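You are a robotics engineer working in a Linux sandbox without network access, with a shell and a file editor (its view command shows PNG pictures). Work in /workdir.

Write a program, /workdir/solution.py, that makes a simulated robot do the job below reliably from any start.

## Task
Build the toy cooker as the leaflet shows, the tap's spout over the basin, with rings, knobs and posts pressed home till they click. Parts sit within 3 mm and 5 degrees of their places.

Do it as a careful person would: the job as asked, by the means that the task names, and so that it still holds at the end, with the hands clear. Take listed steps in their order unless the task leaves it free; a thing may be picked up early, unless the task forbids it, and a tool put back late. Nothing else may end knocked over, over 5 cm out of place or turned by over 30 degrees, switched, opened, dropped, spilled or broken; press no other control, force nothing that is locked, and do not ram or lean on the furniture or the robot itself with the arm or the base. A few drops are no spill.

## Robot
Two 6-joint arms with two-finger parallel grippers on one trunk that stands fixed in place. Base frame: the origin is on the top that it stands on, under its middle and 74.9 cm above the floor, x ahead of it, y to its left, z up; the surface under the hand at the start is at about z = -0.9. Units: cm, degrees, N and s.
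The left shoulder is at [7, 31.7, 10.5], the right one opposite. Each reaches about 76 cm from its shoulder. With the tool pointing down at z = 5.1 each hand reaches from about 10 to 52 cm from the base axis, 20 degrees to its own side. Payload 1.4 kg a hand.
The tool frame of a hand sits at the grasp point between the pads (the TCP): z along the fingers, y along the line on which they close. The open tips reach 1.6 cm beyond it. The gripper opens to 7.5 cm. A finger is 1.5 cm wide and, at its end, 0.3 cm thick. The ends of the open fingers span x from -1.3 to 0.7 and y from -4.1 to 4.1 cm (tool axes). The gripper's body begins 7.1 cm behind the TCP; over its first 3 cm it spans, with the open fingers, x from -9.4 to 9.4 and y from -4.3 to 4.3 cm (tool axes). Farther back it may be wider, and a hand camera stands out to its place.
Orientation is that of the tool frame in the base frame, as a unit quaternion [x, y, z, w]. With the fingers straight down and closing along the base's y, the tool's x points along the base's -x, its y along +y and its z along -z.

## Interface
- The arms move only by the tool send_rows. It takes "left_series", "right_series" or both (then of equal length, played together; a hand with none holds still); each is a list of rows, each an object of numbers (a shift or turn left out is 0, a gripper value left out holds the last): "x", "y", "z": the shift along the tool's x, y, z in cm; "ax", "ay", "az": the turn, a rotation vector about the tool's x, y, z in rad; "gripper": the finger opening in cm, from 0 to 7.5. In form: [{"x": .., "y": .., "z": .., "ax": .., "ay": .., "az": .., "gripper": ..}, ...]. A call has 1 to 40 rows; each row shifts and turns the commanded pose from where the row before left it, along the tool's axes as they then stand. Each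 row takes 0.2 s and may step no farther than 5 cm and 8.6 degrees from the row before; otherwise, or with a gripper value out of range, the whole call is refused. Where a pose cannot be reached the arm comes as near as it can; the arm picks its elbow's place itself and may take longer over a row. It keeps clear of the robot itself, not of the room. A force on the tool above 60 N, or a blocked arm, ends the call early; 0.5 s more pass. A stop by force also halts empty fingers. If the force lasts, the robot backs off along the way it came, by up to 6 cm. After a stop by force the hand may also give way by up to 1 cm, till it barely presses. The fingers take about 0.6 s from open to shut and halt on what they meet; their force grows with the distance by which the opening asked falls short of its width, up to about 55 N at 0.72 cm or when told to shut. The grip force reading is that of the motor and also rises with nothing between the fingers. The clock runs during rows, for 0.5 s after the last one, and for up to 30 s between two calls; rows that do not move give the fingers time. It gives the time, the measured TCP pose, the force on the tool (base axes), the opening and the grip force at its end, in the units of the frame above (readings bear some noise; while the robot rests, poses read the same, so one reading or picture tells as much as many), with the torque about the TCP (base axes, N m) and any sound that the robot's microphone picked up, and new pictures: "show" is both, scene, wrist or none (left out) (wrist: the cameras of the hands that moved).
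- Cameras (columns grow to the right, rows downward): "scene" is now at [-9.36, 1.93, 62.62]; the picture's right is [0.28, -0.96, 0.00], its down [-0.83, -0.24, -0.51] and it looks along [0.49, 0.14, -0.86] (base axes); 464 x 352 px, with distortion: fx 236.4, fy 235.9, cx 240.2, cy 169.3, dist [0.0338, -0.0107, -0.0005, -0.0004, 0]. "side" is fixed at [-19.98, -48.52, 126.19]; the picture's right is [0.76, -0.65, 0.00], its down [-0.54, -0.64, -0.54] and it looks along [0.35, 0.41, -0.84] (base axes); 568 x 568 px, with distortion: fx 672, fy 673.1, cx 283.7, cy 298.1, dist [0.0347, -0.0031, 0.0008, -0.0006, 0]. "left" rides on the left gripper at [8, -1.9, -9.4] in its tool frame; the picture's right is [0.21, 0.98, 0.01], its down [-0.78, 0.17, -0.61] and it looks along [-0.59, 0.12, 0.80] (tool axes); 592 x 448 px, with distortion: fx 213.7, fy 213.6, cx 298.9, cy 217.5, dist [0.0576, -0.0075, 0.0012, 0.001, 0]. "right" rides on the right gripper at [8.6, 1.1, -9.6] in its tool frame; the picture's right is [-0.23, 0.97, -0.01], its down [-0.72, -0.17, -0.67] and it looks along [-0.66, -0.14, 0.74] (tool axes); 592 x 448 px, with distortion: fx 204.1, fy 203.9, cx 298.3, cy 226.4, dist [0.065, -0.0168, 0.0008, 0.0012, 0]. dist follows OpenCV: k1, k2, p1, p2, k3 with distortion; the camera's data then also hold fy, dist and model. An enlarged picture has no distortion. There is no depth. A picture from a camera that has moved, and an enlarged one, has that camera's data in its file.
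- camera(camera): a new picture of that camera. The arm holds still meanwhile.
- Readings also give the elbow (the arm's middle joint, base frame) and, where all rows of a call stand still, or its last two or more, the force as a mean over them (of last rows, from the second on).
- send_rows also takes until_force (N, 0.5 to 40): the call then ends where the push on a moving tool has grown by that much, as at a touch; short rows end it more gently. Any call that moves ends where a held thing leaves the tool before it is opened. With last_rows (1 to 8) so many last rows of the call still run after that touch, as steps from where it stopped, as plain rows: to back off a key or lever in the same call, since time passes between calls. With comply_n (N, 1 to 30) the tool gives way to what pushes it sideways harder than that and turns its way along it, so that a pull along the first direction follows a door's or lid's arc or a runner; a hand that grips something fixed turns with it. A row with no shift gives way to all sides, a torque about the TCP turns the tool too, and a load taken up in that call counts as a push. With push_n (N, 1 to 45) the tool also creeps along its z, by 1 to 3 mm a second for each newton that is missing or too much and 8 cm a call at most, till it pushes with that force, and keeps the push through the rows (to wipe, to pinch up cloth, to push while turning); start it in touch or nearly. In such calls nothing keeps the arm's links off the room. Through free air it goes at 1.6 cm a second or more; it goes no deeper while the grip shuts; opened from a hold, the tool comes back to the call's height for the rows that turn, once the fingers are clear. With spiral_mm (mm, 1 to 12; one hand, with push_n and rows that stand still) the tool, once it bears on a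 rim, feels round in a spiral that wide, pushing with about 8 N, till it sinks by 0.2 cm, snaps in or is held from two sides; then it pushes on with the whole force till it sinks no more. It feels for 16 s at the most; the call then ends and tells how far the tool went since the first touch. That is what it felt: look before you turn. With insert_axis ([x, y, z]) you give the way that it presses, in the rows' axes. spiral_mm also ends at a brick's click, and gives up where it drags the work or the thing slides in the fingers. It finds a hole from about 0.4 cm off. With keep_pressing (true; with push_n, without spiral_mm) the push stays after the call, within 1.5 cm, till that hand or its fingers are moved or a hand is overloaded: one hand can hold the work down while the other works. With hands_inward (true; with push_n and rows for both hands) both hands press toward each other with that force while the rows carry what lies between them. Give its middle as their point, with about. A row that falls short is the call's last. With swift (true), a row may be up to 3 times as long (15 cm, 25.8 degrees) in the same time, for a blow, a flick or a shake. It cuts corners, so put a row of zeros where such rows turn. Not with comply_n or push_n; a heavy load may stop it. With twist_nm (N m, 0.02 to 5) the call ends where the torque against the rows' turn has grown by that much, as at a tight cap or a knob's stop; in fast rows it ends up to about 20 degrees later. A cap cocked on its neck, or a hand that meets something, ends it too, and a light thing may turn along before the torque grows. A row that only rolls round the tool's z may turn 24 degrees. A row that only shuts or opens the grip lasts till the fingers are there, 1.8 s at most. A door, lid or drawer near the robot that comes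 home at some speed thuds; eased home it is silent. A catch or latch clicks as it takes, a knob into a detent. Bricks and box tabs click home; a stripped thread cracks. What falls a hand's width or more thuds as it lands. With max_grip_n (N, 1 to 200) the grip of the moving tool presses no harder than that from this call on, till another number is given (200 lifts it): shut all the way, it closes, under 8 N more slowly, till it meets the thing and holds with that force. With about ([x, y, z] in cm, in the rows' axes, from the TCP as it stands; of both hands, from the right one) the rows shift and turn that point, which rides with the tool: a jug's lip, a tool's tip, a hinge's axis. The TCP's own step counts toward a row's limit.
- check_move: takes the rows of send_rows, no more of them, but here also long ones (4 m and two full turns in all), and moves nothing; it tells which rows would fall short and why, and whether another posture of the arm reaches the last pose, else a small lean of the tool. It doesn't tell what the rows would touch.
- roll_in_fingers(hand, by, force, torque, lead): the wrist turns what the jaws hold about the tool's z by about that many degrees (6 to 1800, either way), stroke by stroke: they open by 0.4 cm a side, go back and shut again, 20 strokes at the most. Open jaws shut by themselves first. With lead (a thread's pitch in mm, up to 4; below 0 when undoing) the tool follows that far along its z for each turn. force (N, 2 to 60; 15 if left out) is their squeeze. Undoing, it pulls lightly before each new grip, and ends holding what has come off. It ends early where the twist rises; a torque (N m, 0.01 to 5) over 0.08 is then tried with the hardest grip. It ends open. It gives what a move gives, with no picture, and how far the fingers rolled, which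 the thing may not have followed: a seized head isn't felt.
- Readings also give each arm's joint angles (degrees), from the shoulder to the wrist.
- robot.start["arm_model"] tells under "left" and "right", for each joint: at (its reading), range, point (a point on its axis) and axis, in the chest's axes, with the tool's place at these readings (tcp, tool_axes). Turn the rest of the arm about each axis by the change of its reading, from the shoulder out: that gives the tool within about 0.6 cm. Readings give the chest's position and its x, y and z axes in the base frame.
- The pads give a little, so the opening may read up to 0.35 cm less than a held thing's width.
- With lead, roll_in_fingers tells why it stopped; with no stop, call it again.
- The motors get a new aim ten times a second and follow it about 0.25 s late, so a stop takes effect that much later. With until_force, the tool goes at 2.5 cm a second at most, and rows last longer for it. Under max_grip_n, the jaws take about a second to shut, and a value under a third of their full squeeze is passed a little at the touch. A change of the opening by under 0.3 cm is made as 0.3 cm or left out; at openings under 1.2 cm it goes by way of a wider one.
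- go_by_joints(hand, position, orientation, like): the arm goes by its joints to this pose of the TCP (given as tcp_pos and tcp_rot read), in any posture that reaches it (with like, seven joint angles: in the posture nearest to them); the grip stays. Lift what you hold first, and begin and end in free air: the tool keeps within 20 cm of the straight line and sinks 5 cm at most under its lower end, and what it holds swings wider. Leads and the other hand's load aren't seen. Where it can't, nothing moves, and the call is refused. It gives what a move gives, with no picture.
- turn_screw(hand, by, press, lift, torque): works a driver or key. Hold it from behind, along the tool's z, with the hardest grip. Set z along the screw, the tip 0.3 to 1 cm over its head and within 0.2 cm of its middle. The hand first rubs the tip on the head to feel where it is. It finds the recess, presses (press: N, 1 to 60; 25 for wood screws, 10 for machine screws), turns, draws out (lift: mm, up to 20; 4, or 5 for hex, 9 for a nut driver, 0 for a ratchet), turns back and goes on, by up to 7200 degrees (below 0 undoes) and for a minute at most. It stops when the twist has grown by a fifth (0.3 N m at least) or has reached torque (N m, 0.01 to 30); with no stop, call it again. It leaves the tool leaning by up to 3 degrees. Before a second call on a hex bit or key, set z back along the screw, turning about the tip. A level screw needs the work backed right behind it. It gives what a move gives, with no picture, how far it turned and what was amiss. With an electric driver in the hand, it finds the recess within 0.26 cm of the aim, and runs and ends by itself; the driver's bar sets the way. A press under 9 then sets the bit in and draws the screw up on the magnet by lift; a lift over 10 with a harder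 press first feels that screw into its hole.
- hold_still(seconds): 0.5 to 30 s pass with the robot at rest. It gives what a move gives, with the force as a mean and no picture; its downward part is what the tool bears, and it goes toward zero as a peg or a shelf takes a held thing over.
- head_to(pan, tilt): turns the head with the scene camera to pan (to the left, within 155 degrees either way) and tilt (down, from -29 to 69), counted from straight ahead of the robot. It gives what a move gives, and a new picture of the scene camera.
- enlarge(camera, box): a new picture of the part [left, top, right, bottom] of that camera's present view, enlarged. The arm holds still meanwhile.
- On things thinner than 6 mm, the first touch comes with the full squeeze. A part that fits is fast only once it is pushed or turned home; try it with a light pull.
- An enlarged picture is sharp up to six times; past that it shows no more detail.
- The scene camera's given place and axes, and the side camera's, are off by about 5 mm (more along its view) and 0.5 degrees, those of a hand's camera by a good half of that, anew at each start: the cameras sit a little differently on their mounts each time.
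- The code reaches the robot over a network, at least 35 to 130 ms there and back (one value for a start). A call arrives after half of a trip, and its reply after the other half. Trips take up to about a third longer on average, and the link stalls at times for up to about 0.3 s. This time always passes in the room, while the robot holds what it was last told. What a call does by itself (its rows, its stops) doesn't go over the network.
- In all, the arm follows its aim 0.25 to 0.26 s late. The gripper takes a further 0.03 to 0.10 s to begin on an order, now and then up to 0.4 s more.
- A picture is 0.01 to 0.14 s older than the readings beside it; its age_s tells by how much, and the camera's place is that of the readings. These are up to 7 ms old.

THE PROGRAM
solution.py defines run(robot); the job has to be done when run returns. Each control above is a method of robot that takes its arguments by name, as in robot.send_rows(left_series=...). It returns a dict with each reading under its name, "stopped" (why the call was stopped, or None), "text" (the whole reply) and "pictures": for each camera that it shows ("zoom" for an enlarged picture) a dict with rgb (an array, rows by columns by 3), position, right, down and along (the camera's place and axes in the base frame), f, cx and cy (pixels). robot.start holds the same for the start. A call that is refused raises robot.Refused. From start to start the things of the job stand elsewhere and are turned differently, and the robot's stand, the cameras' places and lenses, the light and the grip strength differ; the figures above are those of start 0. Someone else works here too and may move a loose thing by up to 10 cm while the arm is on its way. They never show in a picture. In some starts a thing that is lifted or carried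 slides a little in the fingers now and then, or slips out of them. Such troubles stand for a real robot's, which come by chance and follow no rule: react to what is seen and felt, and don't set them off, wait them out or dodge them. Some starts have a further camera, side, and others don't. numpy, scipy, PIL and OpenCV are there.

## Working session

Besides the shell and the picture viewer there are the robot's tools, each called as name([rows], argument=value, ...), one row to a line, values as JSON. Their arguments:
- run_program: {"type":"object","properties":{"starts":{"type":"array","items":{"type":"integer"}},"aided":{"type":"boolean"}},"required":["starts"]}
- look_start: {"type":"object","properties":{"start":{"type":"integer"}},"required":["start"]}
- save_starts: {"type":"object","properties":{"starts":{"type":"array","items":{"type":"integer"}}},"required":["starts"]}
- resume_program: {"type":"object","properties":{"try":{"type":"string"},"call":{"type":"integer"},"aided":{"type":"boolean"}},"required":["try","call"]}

Start 0 reads:
time: 0.0
left_tcp_pos: [20.95, 61.88, 11.22]
left_tcp_rot: [-0.003, 1.0, 0.008, 0.0]
left_contact_force: [0.4, -0.7, -0.4]
left_moment: [-0.01, -0.01, -0.01]
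left_grip_width: 7.5
left_finger_force: 0.1
left_joint angles: [-58.6, 21.8, 0.0, 81.5, 76.0, 90.4, -58.3]
left_elbow: [12.09, 40.09, 34.99]
right_tcp_pos: [39.51, -29.64, 11.89]
right_tcp_rot: [0.0, 1.0, 0.002, -0.023]
right_contact_force: [0.4, 0.8, 0.4]
right_moment: [0.03, -0.01, -0.01]
right_grip_width: 7.5
right_finger_force: 0.1
right_joint angles: [0.4, 26.6, 0.0, 73.6, 82.4, 89.8, 0.5]
right_elbow: [19.8, -29.9, 34.09]
chest position: [-0.01, -0.0, 10.51]
chest axes: [[1.0, 0.0, 0.0], [0.0, 1.0, 0.0], [0.0, 0.0, 1.0]]
head pan, tilt: [16.2, 59.4]
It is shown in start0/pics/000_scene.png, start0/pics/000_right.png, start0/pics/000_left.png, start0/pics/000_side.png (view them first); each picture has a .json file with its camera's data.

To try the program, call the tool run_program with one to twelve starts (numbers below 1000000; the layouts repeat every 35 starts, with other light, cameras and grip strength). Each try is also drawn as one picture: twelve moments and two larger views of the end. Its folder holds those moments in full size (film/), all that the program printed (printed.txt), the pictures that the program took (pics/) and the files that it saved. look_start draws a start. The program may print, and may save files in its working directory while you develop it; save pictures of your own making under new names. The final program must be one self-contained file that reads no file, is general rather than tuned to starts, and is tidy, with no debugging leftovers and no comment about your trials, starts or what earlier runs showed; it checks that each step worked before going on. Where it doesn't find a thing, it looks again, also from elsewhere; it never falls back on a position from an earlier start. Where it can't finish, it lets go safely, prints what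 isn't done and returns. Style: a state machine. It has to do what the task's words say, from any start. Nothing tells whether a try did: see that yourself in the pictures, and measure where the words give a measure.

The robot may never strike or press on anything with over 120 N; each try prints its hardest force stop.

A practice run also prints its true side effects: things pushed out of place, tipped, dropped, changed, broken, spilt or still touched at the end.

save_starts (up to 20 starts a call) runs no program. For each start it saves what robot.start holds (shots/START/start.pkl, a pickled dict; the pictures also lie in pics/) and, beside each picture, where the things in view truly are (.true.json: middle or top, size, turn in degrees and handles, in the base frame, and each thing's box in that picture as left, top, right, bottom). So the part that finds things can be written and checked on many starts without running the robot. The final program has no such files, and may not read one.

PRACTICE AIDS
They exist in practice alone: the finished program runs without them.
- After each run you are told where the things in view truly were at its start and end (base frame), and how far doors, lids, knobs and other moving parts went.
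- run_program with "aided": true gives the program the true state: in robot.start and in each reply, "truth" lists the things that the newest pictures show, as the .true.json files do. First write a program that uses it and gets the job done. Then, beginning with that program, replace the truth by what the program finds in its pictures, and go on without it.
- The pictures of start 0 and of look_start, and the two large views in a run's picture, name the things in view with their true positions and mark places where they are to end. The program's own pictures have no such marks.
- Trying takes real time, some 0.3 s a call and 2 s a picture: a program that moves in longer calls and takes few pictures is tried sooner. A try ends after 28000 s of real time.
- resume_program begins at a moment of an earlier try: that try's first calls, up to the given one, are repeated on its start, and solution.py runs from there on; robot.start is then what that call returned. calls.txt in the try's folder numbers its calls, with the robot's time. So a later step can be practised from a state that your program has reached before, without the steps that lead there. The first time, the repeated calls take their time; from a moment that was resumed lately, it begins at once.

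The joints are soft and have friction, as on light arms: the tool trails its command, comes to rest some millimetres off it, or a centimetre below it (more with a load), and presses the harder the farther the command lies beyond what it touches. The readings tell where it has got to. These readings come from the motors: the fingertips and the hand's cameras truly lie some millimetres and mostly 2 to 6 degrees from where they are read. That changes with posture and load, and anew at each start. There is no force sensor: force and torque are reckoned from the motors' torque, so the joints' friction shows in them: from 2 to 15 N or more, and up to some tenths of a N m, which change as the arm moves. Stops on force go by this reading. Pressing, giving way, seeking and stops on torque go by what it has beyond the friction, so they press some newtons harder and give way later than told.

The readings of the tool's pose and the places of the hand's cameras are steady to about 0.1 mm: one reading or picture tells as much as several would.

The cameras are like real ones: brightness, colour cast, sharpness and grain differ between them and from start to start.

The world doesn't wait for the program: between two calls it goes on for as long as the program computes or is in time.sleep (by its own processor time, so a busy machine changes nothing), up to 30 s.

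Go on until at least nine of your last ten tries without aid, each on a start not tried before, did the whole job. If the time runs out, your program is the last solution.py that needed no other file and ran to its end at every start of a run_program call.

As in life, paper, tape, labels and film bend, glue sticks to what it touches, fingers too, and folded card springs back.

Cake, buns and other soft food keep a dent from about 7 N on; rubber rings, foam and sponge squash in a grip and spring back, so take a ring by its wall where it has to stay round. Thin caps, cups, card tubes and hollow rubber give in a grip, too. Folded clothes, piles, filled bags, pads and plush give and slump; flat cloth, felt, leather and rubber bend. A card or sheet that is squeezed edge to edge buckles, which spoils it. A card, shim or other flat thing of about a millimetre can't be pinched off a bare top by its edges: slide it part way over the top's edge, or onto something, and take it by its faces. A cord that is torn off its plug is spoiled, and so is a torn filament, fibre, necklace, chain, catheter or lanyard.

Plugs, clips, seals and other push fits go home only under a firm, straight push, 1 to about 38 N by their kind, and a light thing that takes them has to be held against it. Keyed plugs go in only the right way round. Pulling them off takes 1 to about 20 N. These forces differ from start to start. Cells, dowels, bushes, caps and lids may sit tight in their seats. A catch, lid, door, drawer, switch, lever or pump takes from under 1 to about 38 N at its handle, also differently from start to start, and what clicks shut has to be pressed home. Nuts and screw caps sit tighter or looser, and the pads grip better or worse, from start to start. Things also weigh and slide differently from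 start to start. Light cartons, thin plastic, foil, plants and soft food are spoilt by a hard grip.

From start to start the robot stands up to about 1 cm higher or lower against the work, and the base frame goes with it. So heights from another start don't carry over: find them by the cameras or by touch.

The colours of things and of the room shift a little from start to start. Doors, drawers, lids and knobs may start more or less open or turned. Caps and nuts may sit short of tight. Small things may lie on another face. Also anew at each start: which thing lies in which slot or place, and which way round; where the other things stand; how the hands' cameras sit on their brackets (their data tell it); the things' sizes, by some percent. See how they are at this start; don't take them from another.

```bash
cd /workdir; ls -laR . | head -60; nproc; free -g; python3 -c "import numpy, scipy, cv2, PIL; print(numpy.__version__, scipy.__version__, cv2.__version__, PIL.__version__)"; python3 --version
```

```text
.:
total 16
drwxr-xr-x  4 agent agent 4096 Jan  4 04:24 .
drwxr-xr-x 22 root  root  4096 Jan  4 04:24 ..
drwxr-xr-x  2 agent agent 4096 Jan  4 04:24 pics
drwxr-xr-x  3 agent agent 4096 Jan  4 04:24 start0

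./pics:
total 8
drwxr-xr-x 2 agent agent 4096 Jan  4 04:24 .
drwxr-xr-x 4 agent agent 4096 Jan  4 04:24 ..

./start0:
total 12
drwxr-xr-x 3 agent agent 4096 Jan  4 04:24 .
drwxr-xr-x 4 agent agent 4096 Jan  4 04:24 ..
drwxr-xr-x 2 agent agent 4096 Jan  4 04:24 pics

./start0/pics:
total 1380
drwxr-xr-x 2 agent agent   4096 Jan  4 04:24 .
drwxr-xr-x 3 agent agent   4096 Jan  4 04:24 ..
-rw-r--r-- 1 agent agent    271 Jan  1  1970 000_left.json
-rw-r--r-- 1 agent agent 304231 Jan  1  1970 000_left.png
-rw-r--r-- 1 agent agent    273 Jan  1  1970 000_right.json
-rw-r--r-- 1 agent agent 286003 Jan  1  1970 000_right.png
-rw-r--r-- 1 agent agent    274 Jan  1  1970 000_scene.json
-rw-r--r-- 1 agent agent 278958 Jan  1  1970 000_scene.png
-rw-r--r-- 1 agent agent    274 Jan  1  1970 000_side.json
-rw-r--r-- 1 agent agent 508066 Jan  1  1970 000_side.png
2
               total        used        free      shared  buff/cache   available
Mem:               3           0           3           0           0           3
Swap:              0           0           0
2.3.5 1.16.1 4.12.0 12.3.0
Python 3.13.15
```

View /workdir/start0/pics/000_scene.png

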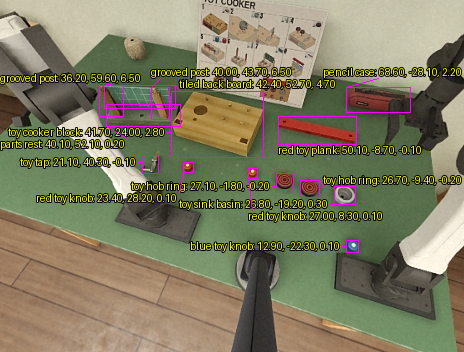

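View /workdir/start0/pics/000_right.png

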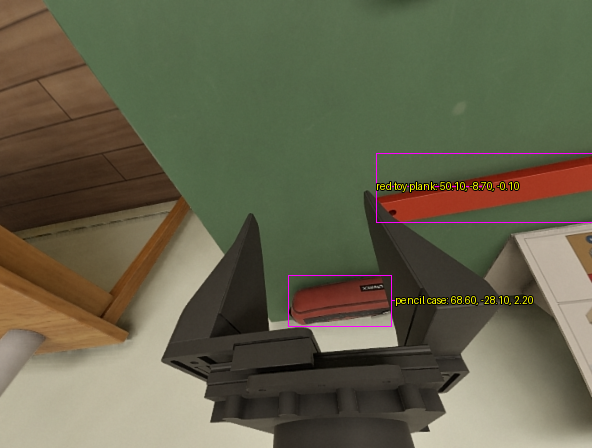

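View /workdir/start0/pics/000_left.png

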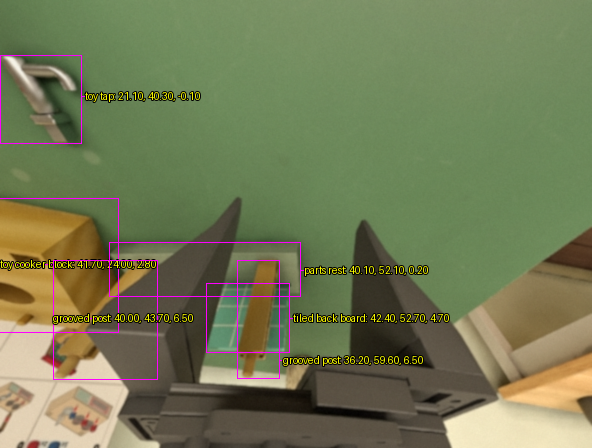

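View /workdir/start0/pics/000_side.png

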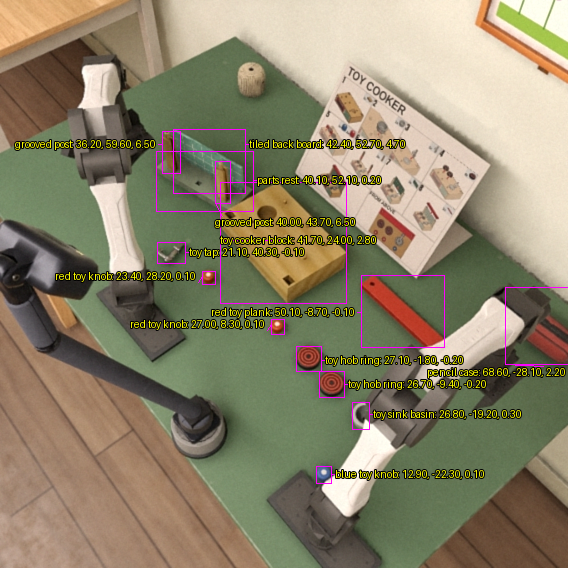

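save_starts(starts=[0,1,2,3,4,5,6,7,8,9,10,11,12,13,14,15,16,17,18,19])

```text
shots/0: start.pkl, pics/000_scene.true.json, pics/000_right.true.json, pics/000_left.true.json, pics/000_side.true.json
shots/1: start.pkl, pics/000_scene.true.json, pics/000_right.true.json, pics/000_left.true.json, pics/000_side.true.json
shots/2: start.pkl, pics/000_scene.true.json, pics/000_right.true.json, pics/000_left.true.json, pics/000_side.true.json
shots/3: start.pkl, pics/000_scene.true.json, pics/000_right.true.json, pics/000_left.true.json, pics/000_side.true.json
shots/4: start.pkl, pics/000_scene.true.json, pics/000_right.true.json, pics/000_left.true.json, pics/000_side.true.json
shots/5: start.pkl, pics/000_scene.true.json, pics/000_right.true.json, pics/000_left.true.json, pics/000_side.true.json
shots/6: start.pkl, pics/000_scene.true.json, pics/000_right.true.json, pics/000_left.true.json, pics/000_side.true.json
shots/7: start.pkl, pics/000_scene.true.json, pics/000_right.true.json, pics/000_left.true.json, pics/000_side.true.json
shots/8: start.pkl, pics/000_scene.true.json, pics/000_right.true.json, pics/000_left.true.json, pics/000_side.true.json
shots/9: start.pkl, pics/000_scene.true.json, pics/000_right.true.json, pics/000_left.true.json, pics/000_side.true.json
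shots/10: start.pkl, pics/000_scene.true.json, pics/000_right.true.json, pics/000_left.true.json, pics/000_side.true.json
shots/11: start.pkl, pics/000_scene.true.json, pics/000_right.true.json, pics/000_left.true.json, pics/000_side.true.json
shots/12: start.pkl, pics/000_scene.true.json, pics/000_right.true.json, pics/000_left.true.json, pics/000_side.true.json
shots/13: start.pkl, pics/000_scene.true.json, pics/000_right.true.json, pics/000_left.true.json, pics/000_side.true.json
shots/14: start.pkl, pics/000_scene.true.json, pics/000_right.true.json, pics/000_left.true.json, pics/000_side.true.json
shots/15: start.pkl, pics/000_scene.true.json, pics/000_right.true.json, pics/000_left.true.json, pics/000_side.true.json
shots/16: start.pkl, pics/000_scene.true.json, pics/000_right.true.json, pics/000_left.true.json, pics/000_side.true.json
shots/17: start.pkl, pics/000_scene.true.json, pics/000_right.true.json, pics/000_left.true.json, pics/000_side.true.json
shots/18: start.pkl, pics/000_scene.true.json, pics/000_right.true.json, pics/000_left.true.json, pics/000_side.true.json
shots/19: start.pkl, pics/000_scene.true.json, pics/000_right.true.json, pics/000_left.true.json, pics/000_side.true.json
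```

```bash
cd /workdir; cat start0/pics/*.json; ls -R shots | head -40
```

```text
{"position": [13.01, 59.68, 20.64], "right": [-0.2146, 0.9767, 0.0081], "down": [0.7759, 0.1654, 0.6089], "along": [0.5933, 0.137, -0.7932], "f": 213.7, "cx": 298.9, "cy": 217.5, "fy": 213.6, "dist": [0.0576, -0.0075, 0.0012, 0.001, 0], "model": "radial", "age_s": 0.043}{"position": [31.52, -28.74, 21.9], "right": [0.2272, 0.9739, 0.0041], "down": [0.7489, -0.1774, 0.6384], "along": [0.6224, -0.1421, -0.7697], "f": 204.1, "cx": 298.3, "cy": 226.4, "fy": 203.9, "dist": [0.065, -0.0168, 0.0008, 0.0012, 0], "model": "radial", "age_s": 0.044}{"position": [-9.36, 1.93, 62.62], "right": [0.2791, -0.9603, 0.0], "down": [-0.8265, -0.2402, -0.5091], "along": [0.4889, 0.1421, -0.8607], "f": 236.4, "cx": 240.2, "cy": 169.3, "fy": 235.9, "dist": [0.0338, -0.0107, -0.0005, -0.0004, 0], "model": "radial", "age_s": 0.033}{"position": [-19.98, -48.52, 126.19], "right": [0.7642, -0.645, 0.0], "down": [-0.542, -0.6422, -0.542], "along": [0.3495, 0.4142, -0.8404], "f": 672.0, "cx": 283.7, "cy": 298.1, "fy": 673.1, "dist": [0.0347, -0.0031, 0.0008, -0.0006, 0], "model": "radial", "age_s": 0.088}shots:
0
1
10
11
12
13
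14
15
16
17
18
19
2
3
4
5
6
7
8
9

shots/0:
pics
start.pkl

shots/0/pics:
000_left.json
000_left.png
000_left.true.json
000_right.json
000_right.png
000_right.true.json
000_scene.json
000_scene.png
000_scene.true.json
000_side.json
000_side.png
000_side.true.json
```

save_starts(starts=[20,21,22,23,24,25,26,27,28,29,30,31,32,33,34])

```text
shots/20: start.pkl, pics/000_scene.true.json, pics/000_right.true.json, pics/000_left.true.json, pics/000_side.true.json
shots/21: start.pkl, pics/000_scene.true.json, pics/000_right.true.json, pics/000_left.true.json, pics/000_side.true.json
shots/22: start.pkl, pics/000_scene.true.json, pics/000_right.true.json, pics/000_left.true.json, pics/000_side.true.json
shots/23: start.pkl, pics/000_scene.true.json, pics/000_right.true.json, pics/000_left.true.json, pics/000_side.true.json
shots/24: start.pkl, pics/000_scene.true.json, pics/000_right.true.json, pics/000_left.true.json, pics/000_side.true.json
shots/25: start.pkl, pics/000_scene.true.json, pics/000_right.true.json, pics/000_left.true.json, pics/000_side.true.json
shots/26: start.pkl, pics/000_scene.true.json, pics/000_right.true.json, pics/000_left.true.json, pics/000_side.true.json
shots/27: start.pkl, pics/000_scene.true.json, pics/000_right.true.json, pics/000_left.true.json, pics/000_side.true.json
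shots/28: start.pkl, pics/000_scene.true.json, pics/000_right.true.json, pics/000_left.true.json, pics/000_side.true.json
shots/29: start.pkl, pics/000_scene.true.json, pics/000_right.true.json, pics/000_left.true.json, pics/000_side.true.json
shots/30: start.pkl, pics/000_scene.true.json, pics/000_right.true.json, pics/000_left.true.json, pics/000_side.true.json
shots/31: start.pkl, pics/000_scene.true.json, pics/000_right.true.json, pics/000_left.true.json, pics/000_side.true.json
shots/32: start.pkl, pics/000_scene.true.json, pics/000_right.true.json, pics/000_left.true.json, pics/000_side.true.json
shots/33: start.pkl, pics/000_scene.true.json, pics/000_right.true.json, pics/000_left.true.json, pics/000_side.true.json
shots/34: start.pkl, pics/000_scene.true.json, pics/000_right.true.json, pics/000_left.true.json, pics/000_side.true.json
```

```bash
cd /workdir; cat shots/0/pics/000_side.true.json; echo; python3 -c "
import pickle
d=pickle.load(open('shots/0/start.pkl','rb'))
for k,v in d.items():
    if k=='pictures':
        for c,p in v.items(): print(c,{a:(b if a!='rgb' else b.shape) for a,b in p.items()})
    else: print(k,':',v)
"
```

```text
{"time_s": 0.0, "things": [{"name": "toy cooker block", "centre": [41.7, 24.0, 2.8], "size": [25.9, 16.3, 7.4], "yaw": 86.0, "tilt": 0, "foot_top_z": [-0.9, 6.5], "box": [220, 182, 346, 303]}, {"name": "toy sink basin", "centre": [26.8, -19.2, 0.3], "size": [5.4, 5.4, 2.5], "yaw": 91.0, "tilt": 0, "foot_top_z": [-0.9, 1.6], "box": [352, 402, 369, 429]}, {"name": "toy tap", "centre": [21.1, 40.3, -0.1], "size": [1.7, 4.5, 6.1], "yaw": 12.0, "tilt": 93, "foot_top_z": [-1.1, 0.9], "box": [157, 242, 185, 263]}, {"name": "tiled back board", "centre": [42.4, 52.7, 4.7], "size": [21.2, 0.6, 10.0], "yaw": 103.0, "tilt": 0, "foot_top_z":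 [-0.3, 9.7], "box": [173, 129, 245, 193]}, {"name": "red toy plank", "centre": [50.1, -8.7, -0.1], "size": [25.9, 3.8, 1.5], "yaw": 90.0, "tilt": 0, "foot_top_z": [-0.9, 0.6], "box": [361, 275, 444, 347]}, {"name": "toy hob ring", "centre": [26.7, -9.4, -0.2], "size": [5.2, 5.2, 1.4], "yaw": -127.0, "tilt": 0, "foot_top_z": [-0.9, 0.5], "box": [319, 371, 344, 397]}, {"name": "toy hob ring", "centre": [27.1, -1.8, -0.2], "size": [5.2, 5.2, 1.4], "yaw": 95.0, "tilt": 0, "foot_top_z": [-0.9, 0.5], "box": [296, 346, 321, 371]}, {"name": "red toy knob", "centre": [23.4, 28.2, 0.1], "size": [2.7, 2.7, 1.9], "yaw": -2.0, "tilt": 0, "foot_top_z": [-0.9, 1.0], "box": [202, 271, 215, 284]}, {"name": "red toy knob", "centre": [27.0, 8.3, 0.1], "size": [2.7, 2.7, 1.9], "yaw": 84.0, "tilt": 0, "foot_top_z": [-0.9, 1.0], "box": [271, 319, 284, 334]}, {"name": "blue toy knob", "centre": [12.9, -22.3, 0.1], "size": [2.7, 2.7, 1.9], "yaw": -171.0, "tilt": 0, "foot_top_z": [-0.9, 1.0], "box": [316, 466, 331, 483]}, {"name": "grooved post", "centre": [36.2, 59.6, 6.5], "size": [2.3, 1.7, 13.7], "yaw": 103.0, "tilt": 0, "foot_top_z": [-0.3, 13.4], "box": [162, 131, 180, 173]}, {"name": "grooved post", "centre": [40.0, 43.7, 6.5], "size": [2.3, 1.7, 13.7], "yaw": 103.0, "tilt": 0, "foot_top_z": [-0.3, 13.4], "box": [215, 161, 230, 203]}, {"name": "parts rest", "centre": [40.1, 52.1, 0.2], "size": [24.0, 8.6, 2.1], "yaw": -77.0, "tilt": 0, "foot_top_z": [-0.9, 1.2], "box": [156, 151, 253, 211]}, {"name": "pencil case", "centre": [68.6, -28.1, 2.2], "size": [21.4, 6.5, 6.3], "yaw": -87.0, "tilt": 0, "foot_top_z": [-0.9, 5.4], "box": [505, 287, 582, 364]}]}
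stopped : None
text : time: 0.0
left_tcp_pos: [20.95, 61.88, 11.22]
left_tcp_rot: [-0.003, 1.0, 0.008, 0.0]
left_contact_force: [0.4, -0.7, -0.4]
left_moment: [-0.01, -0.01, -0.01]
left_grip_width: 7.5
left_finger_force: 0.1
left_joint angles: [-58.6, 21.8, 0.0, 81.5, 76.0, 90.4, -58.3]
left_elbow: [12.09, 40.09, 34.99]
right_tcp_pos: [39.51, -29.64, 11.89]
right_tcp_rot: [0.0, 1.0, 0.002, -0.023]
right_contact_force: [0.4, 0.8, 0.4]
right_moment: [0.03, -0.01, -0.01]
right_grip_width: 7.5
right_finger_force: 0.1
right_joint angles: [0.4, 26.6, 0.0, 73.6, 82.4, 89.8, 0.5]
right_elbow: [19.8, -29.9, 34.09]
chest position: [-0.01, -0.0, 10.51]
chest axes: [[1.0, 0.0, 0.0], [0.0, 1.0, 0.0], [0.0, 0.0, 1.0]]
head pan, tilt: [16.2, 59.4]
time : 0.0
left_tcp_pos : [20.95, 61.88, 11.22]
left_tcp_rot : [-0.003, 1.0, 0.008, 0.0]
left_contact_force : [0.4, -0.7, -0.4]
left_moment : [-0.01, -0.01, -0.01]
left_grip_width : 7.5
left_finger_force : 0.1
left_joint angles : [-58.6, 21.8, 0.0, 81.5, 76.0, 90.4, -58.3]
left_elbow : [12.09, 40.09, 34.99]
right_tcp_pos : [39.51, -29.64, 11.89]
right_tcp_rot : [0.0, 1.0, 0.002, -0.023]
right_contact_force : [0.4, 0.8, 0.4]
right_moment : [0.03, -0.01, -0.01]
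right_grip_width : 7.5
right_finger_force : 0.1
right_joint angles : [0.4, 26.6, 0.0, 73.6, 82.4, 89.8, 0.5]
right_elbow : [19.8, -29.9, 34.09]
chest position : [-0.01, -0.0, 10.51]
chest axes : [[1.0, 0.0, 0.0], [0.0, 1.0, 0.0], [0.0, 0.0, 1.0]]
head pan, tilt : [16.2, 59.4]
scene {'position': array([-9.36,  1.93, 62.62]), 'right': array([ 0.2791, -0.9603,  0.    ]), 'down': array([-0.8265, -0.2402, -0.5091]), 'along': array([ 0.4889,  0.1421, -0.8607]), 'f': 236.4, 'cx': 240.2, 'cy': 169.3, 'fy': 235.9, 'dist': array([ 0.0338, -0.0107, -0.0005, -0.0004,  0.    ]), 'model': 'radial', 'age_s': 0.033, 'rgb': (352, 464, 3)}
right {'position': array([ 31.52, -28.74,  21.9 ]), 'right': array([0.2272, 0.9739, 0.0041]), 'down': array([ 0.7489, -0.1774,  0.6384]), 'along': array([ 0.6224, -0.1421, -0.7697]), 'f': 204.1, 'cx': 298.3, 'cy': 226.4, 'fy': 203.9, 'dist': array([ 0.065 , -0.0168,  0.0008,  0.0012,  0.    ]), 'model': 'radial', 'age_s': 0.044, 'rgb': (448, 592, 3)}
left {'position': array([13.01, 59.68, 20.64]), 'right': array([-0.2146,  0.9767,  0.0081]), 'down': array([0.7759, 0.1654, 0.6089]), 'along': array([ 0.5933,  0.137 , -0.7932]), 'f': 213.7, 'cx': 298.9, 'cy': 217.5, 'fy': 213.6, 'dist': array([ 0.0576, -0.0075,  0.0012,  0.001 ,  0.    ]), 'model': 'radial', 'age_s': 0.043, 'rgb': (448, 592, 3)}
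side {'position': array([-19.98, -48.52, 126.19]), 'right': array([ 0.7642, -0.645 ,  0.    ]), 'down': array([-0.542 , -0.6422, -0.542 ]), 'along': array([ 0.3495,  0.4142, -0.8404]), 'f': 672.0, 'cx': 283.7, 'cy': 298.1, 'fy': 673.1, 'dist': array([ 0.0347, -0.0031,  0.0008, -0.0006,  0.    ]), 'model': 'radial', 'age_s': 0.088, 'rgb': (568, 568, 3)}
arm_model : {'left': {'at': [-58.6, 21.75, 0.0, 81.49, 76.0, 90.42, -58.28], 'range': [[-148.0, 173.0], [-88.0, 118.0], [0.0, 0.0], [2.0, 175.0], [-88.0, 88.0], [2.0, 178.0], [-118.0, 118.0]], 'point': [[6.0, 30.0, -4.09], [7.04, 31.71, 0.0], [7.04, 31.71, 0.0], [12.14, 40.06, 24.52], [25.28, 61.59, 24.75], [27.39, 65.04, 17.4], [25.33, 61.72, 13.82]], 'axis': [[0.0, 0.0, -1.0], [-0.8536, 0.521, 0.0], [0.0, 0.0, 0.0], [-0.8536, 0.521, 0.0], [-0.8536, 0.521, 0.0], [0.521, 0.8535, 0.0131], [-0.0006, -0.0149, 0.9999]], 'slides': [False, False, False, False, False, False, False], 'tcp': [20.94, 61.89, 0.72], 'tool_axes': [[-1.0, -0.0056, -0.0007], [-0.0056, 0.9999, 0.0149], [0.0006, 0.0149, -0.9999]]}, 'right': {'at': [0.43, 26.58, 0.0, 73.56, 82.43, 89.76, 0.47], 'range': [[-148.0, 173.0], [-88.0, 118.0], [0.0, 0.0], [2.0, 175.0], [-88.0, 88.0], [2.0, 178.0], [-118.0, 118.0]], 'point': [[6.0, -30.0, -4.09], [8.0, -29.98, 0.0], [8.0, -29.98, 0.0], [19.81, -29.89, 23.61], [44.99, -29.71, 25.21], [48.6, -29.68, 17.64], [44.5, -29.7, 14.29]], 'axis': [[0.0, 0.0, 1.0], [-0.0075, 1.0, 0.0], [0.0, 0.0, 0.0], [-0.0075, 1.0, 0.0], [-0.0075, 1.0, 0.0], [-0.999, -0.0075, 0.0449], [-0.0449, 0.0038, -0.999]], 'slides': [False, False, False, False, False, False, False], 'tcp': [39.51, -29.64, 1.4], 'tool_axes': [[-0.999, 0.0007, 0.0449], [0.0008, 1.0, 0.0037], [-0.0449, 0.0038, -0.999]]}}
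```

```bash
cd /workdir; mkdir -p v; cat > mont.py <<'E'
import sys, cv2, numpy as np
def mont(imgs, cols, out=None, labels=None):
    h=max(i.shape[0] for i in imgs); w=max(i.shape[1] for i in imgs)
    rows=(len(imgs)+cols-1)//cols
    M=np.zeros((rows*h,cols*w,3),np.uint8)
    for k,i in enumerate(imgs):
        i=i.copy()
        if i.ndim==2: i=cv2.cvtColor(i,cv2.COLOR_GRAY2BGR)
        if labels: cv2.putText(i,str(labels[k]),(4,16),cv2.FONT_HERSHEY_SIMPLEX,0.55,(0,255,255),2)
        M[(k//cols)*h:(k//cols)*h+i.shape[0],(k%cols)*w:(k%cols)*w+i.shape[1]]=i
    if out: cv2.imwrite(out,M)
    return M
if __name__=='__main__':
    out=sys.argv[1]; cols=int(sys.argv[2]); sc=float(sys.argv[3])
    fs=sys.argv[4:]
    imgs=[cv2.resize(cv2.imread(f),None,fx=sc,fy=sc,interpolation=cv2.INTER_AREA if sc<1 else cv2.INTER_CUBIC) for f in fs]
    mont(imgs,cols,out,[f.replace('pics/','').replace('.png','')[-22:] for f in fs])
E
python3 mont.py v/a.png 4 1 $(for i in 0 1 2 3 4 5 6 7 8 9 10 11; do echo shots/$i/pics/000_scene.png; done)
python3 mont.py v/b.png 4 1 $(for i in $(seq 12 23); do echo shots/$i/pics/000_scene.png; done)
python3 mont.py v/c.png 4 1 $(for i in $(seq 24 34); do echo shots/$i/pics/000_scene.png; done)
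cat > solution.py <<'E'
import numpy as np
def run(robot):
    r=robot.enlarge(camera='scene',box=[190,0,340,110])
    print(r['text'])
    print({k:v for k,v in r['pictures']['zoom'].items() if k!='rgb'}, r['pictures']['zoom']['rgb'].shape)
    r=robot.head_to(pan=10,tilt=40)
    print(r['text'])
    r=robot.enlarge(camera='scene',box=[160,50,340,190])
    r=robot.enlarge(camera='side',box=[290,55,500,285])
    r=robot.head_to(pan=16.2,tilt=59.4)
    for b in ([160,80,280,170],[90,65,200,140],[125,140,205,190],[240,155,370,215],[270,100,370,155]):
        r=robot.enlarge(camera='scene',box=b)
    for b in ([210,180,350,310],[150,120,260,220],[150,230,225,290]):
        r=robot.enlarge(camera='side',box=b)
E
```

```text
(no output)
```

run_program(starts=[0], aided=true)

```text
start 0: the program ran to its end; ended at 3 s after 13 calls; force stops 0; side effects: none; picture: runs/003_start0/film.png
truly, at the start (base frame, cm): toy cooker block middle [41.7, 24.0, 2.8], turned 86.0 degrees; toy sink basin middle [26.8, -19.2, 0.3], turned 91.0 degrees; toy tap middle [21.1, 40.3, -0.1], turned 12.0 degrees; tiled back board middle [42.4, 52.7, 4.7], turned 103.0 degrees; red toy plank middle [50.1, -8.7, -0.1], turned 90.0 degrees; toy hob ring middle [26.7, -9.4, -0.2], turned -127.0 degrees; toy hob ring middle [27.1, -1.8, -0.2], turned 95.0 degrees; red toy knob middle [23.4, 28.2, 0.1], turned -2.0 degrees; red toy knob middle [27.0, 8.3, 0.1], turned 84.0 degrees; blue toy knob middle [12.9, -22.3, 0.1], turned -171.0 degrees; grooved post middle [36.2, 59.6, 6.5], turned 103.0 degrees; grooved post middle [40.0, 43.7, 6.5], turned 103.0 degrees; parts rest middle [40.1, 52.1, 0.2], turned -77.0 degrees; pencil case middle [68.6, -28.1, 2.2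], turned -87.0 degrees
truly, at the end (base frame, cm): toy cooker block middle [41.7, 24.0, 2.8], turned 86.0 degrees; toy sink basin middle [26.8, -19.2, 0.3], turned 91.0 degrees; toy tap middle [21.1, 40.3, -0.1], turned 12.0 degrees; tiled back board middle [42.4, 52.7, 4.7], turned 103.0 degrees; red toy plank middle [50.1, -8.7, -0.1], turned 90.0 degrees; toy hob ring middle [26.7, -9.4, -0.2], turned -127.0 degrees; toy hob ring middle [27.1, -1.8, -0.2], turned 95.0 degrees; red toy knob middle [23.4, 28.2, 0.1], turned -2.0 degrees; red toy knob middle [27.0, 8.3, 0.1], turned 84.0 degrees; blue toy knob middle [12.9, -22.3, 0.1], turned -171.0 degrees; grooved post middle [36.2, 59.6, 6.5], turned 103.0 degrees; grooved post middle [40.0, 43.7, 6.5], turned 103.0 degrees; parts rest middle [40.1, 52.1, 0.2], turned -77.0 degrees; pencil case middle [68.6, -28.1, 2.2], turned -87.0 degrees
3.11 times; it has an f, cx and cy of its own
{'position': array([-9.36,  1.93, 62.62]), 'right': array([ 0.2791, -0.9603,  0.    ]), 'down': array([-0.8265, -0.2402, -0.5091]), 'along': array([ 0.4889,  0.1421, -0.8607]), 'f': 735.9, 'cx': 155.5, 'cy': 528.9, 'age_s': 0.023} (354, 464, 3)
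time: 1.4
left_tcp_pos: [20.94, 61.9, 11.22]
left_tcp_rot: [-0.004, 1.0, 0.008, 0.0]
left_contact_force: [-0.3, 0.1, -0.3]
left_moment: [0.02, 0.02, -0.01]
left_grip_width: 7.5
left_finger_force: 0.1
left_joint angles: [-58.6, 21.8, 0.0, 81.5, 76.0, 90.4, -58.3]
left_elbow: [12.09, 40.09, 34.99]
right_tcp_pos: [39.51, -29.62, 11.89]
right_tcp_rot: [0.0, 1.0, 0.002, -0.023]
right_contact_force: [0.5, -0.5, 0.6]
right_moment: [0.02, -0.02, 0.02]
right_grip_width: 7.5
right_finger_force: 0.0
right_joint angles: [0.5, 26.6, 0.0, 73.6, 82.4, 89.8, 0.5]
right_elbow: [19.8, -29.9, 34.09]
chest position: [-0.01, -0.0, 10.51]
chest axes: [[1.0, 0.0, 0.0], [0.0, 1.0, 0.0], [0.0, 0.0, 1.0]]
head pan, tilt: [10.0, 39.9]
```

View /workdir/v/a.png

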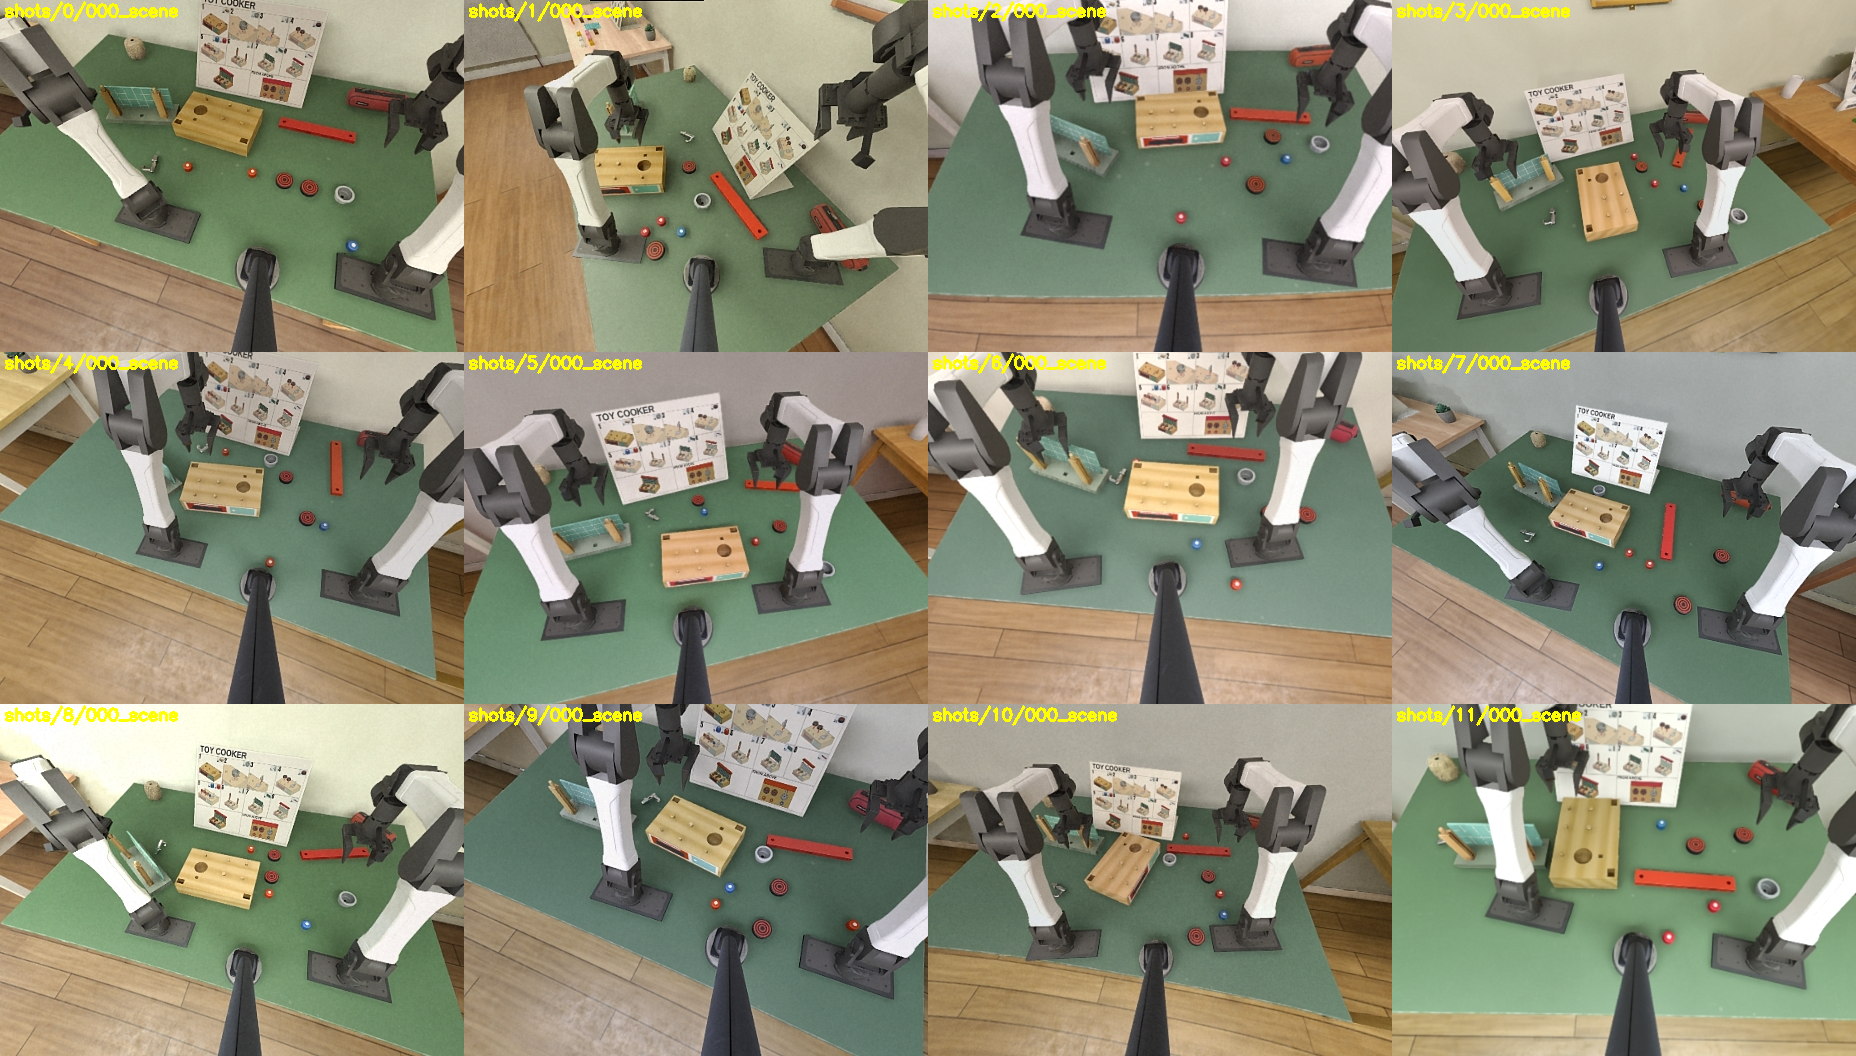

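```bash
cd /workdir; ls -R runs/003_start0 | head -80; cat runs/003_start0/calls.txt
```

```text
runs/003_start0:
calls.txt
film
film.png
pics
printed.txt
solution.py

runs/003_start0/film:
00_0s.png
01_0s.png
02_1s.png
03_1s.png
04_1s.png
05_1s.png
06_3s.png
07_3s.png
08_3s.png
09_3s.png
10_3s.png
11_3s.png

runs/003_start0/pics:
000_left.json
000_left.png
000_right.json
000_right.png
000_scene.json
000_scene.png
000_side.json
000_side.png
001_zoom.json
001_zoom.png
002_scene.json
002_scene.png
003_zoom.json
003_zoom.png
004_zoom.json
004_zoom.png
005_scene.json
005_scene.png
006_zoom.json
006_zoom.png
007_zoom.json
007_zoom.png
008_zoom.json
008_zoom.png
009_zoom.json
009_zoom.png
010_zoom.json
010_zoom.png
011_zoom.json
011_zoom.png
012_zoom.json
012_zoom.png
013_zoom.json
013_zoom.png
1 0.1 s enlarge
2 1.4 s head_to
3 1.4 s enlarge
4 1.5 s enlarge
5 2.8 s head_to
6 2.9 s enlarge
7 2.9 s enlarge
8 3.0 s enlarge
9 3.1 s enlarge
10 3.1 s enlarge
11 3.2 s enlarge
12 3.2 s enlarge
13 3.3 s enlarge
```

View /workdir/runs/003_start0/film.png

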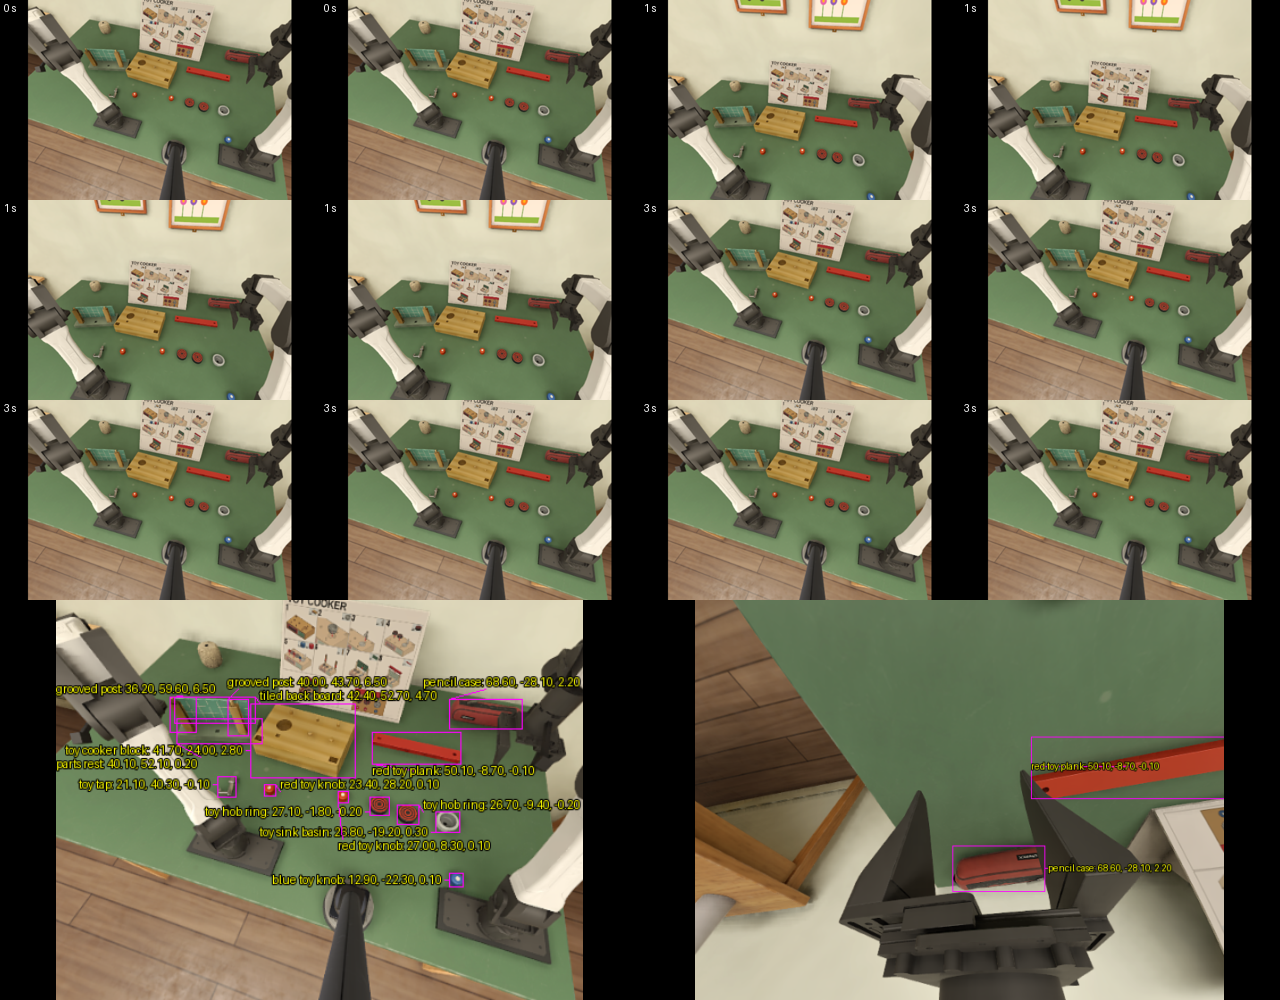

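```bash
cd /workdir; python3 mont.py v/a.png 2 2 runs/003_start0/pics/003_zoom.png runs/003_start0/pics/004_zoom.png; python3 mont.py v/d.png 3 1.2 runs/003_start0/pics/0{06,07,08,09,10,11,12,13}_zoom.png
```

```text
(no output)
```

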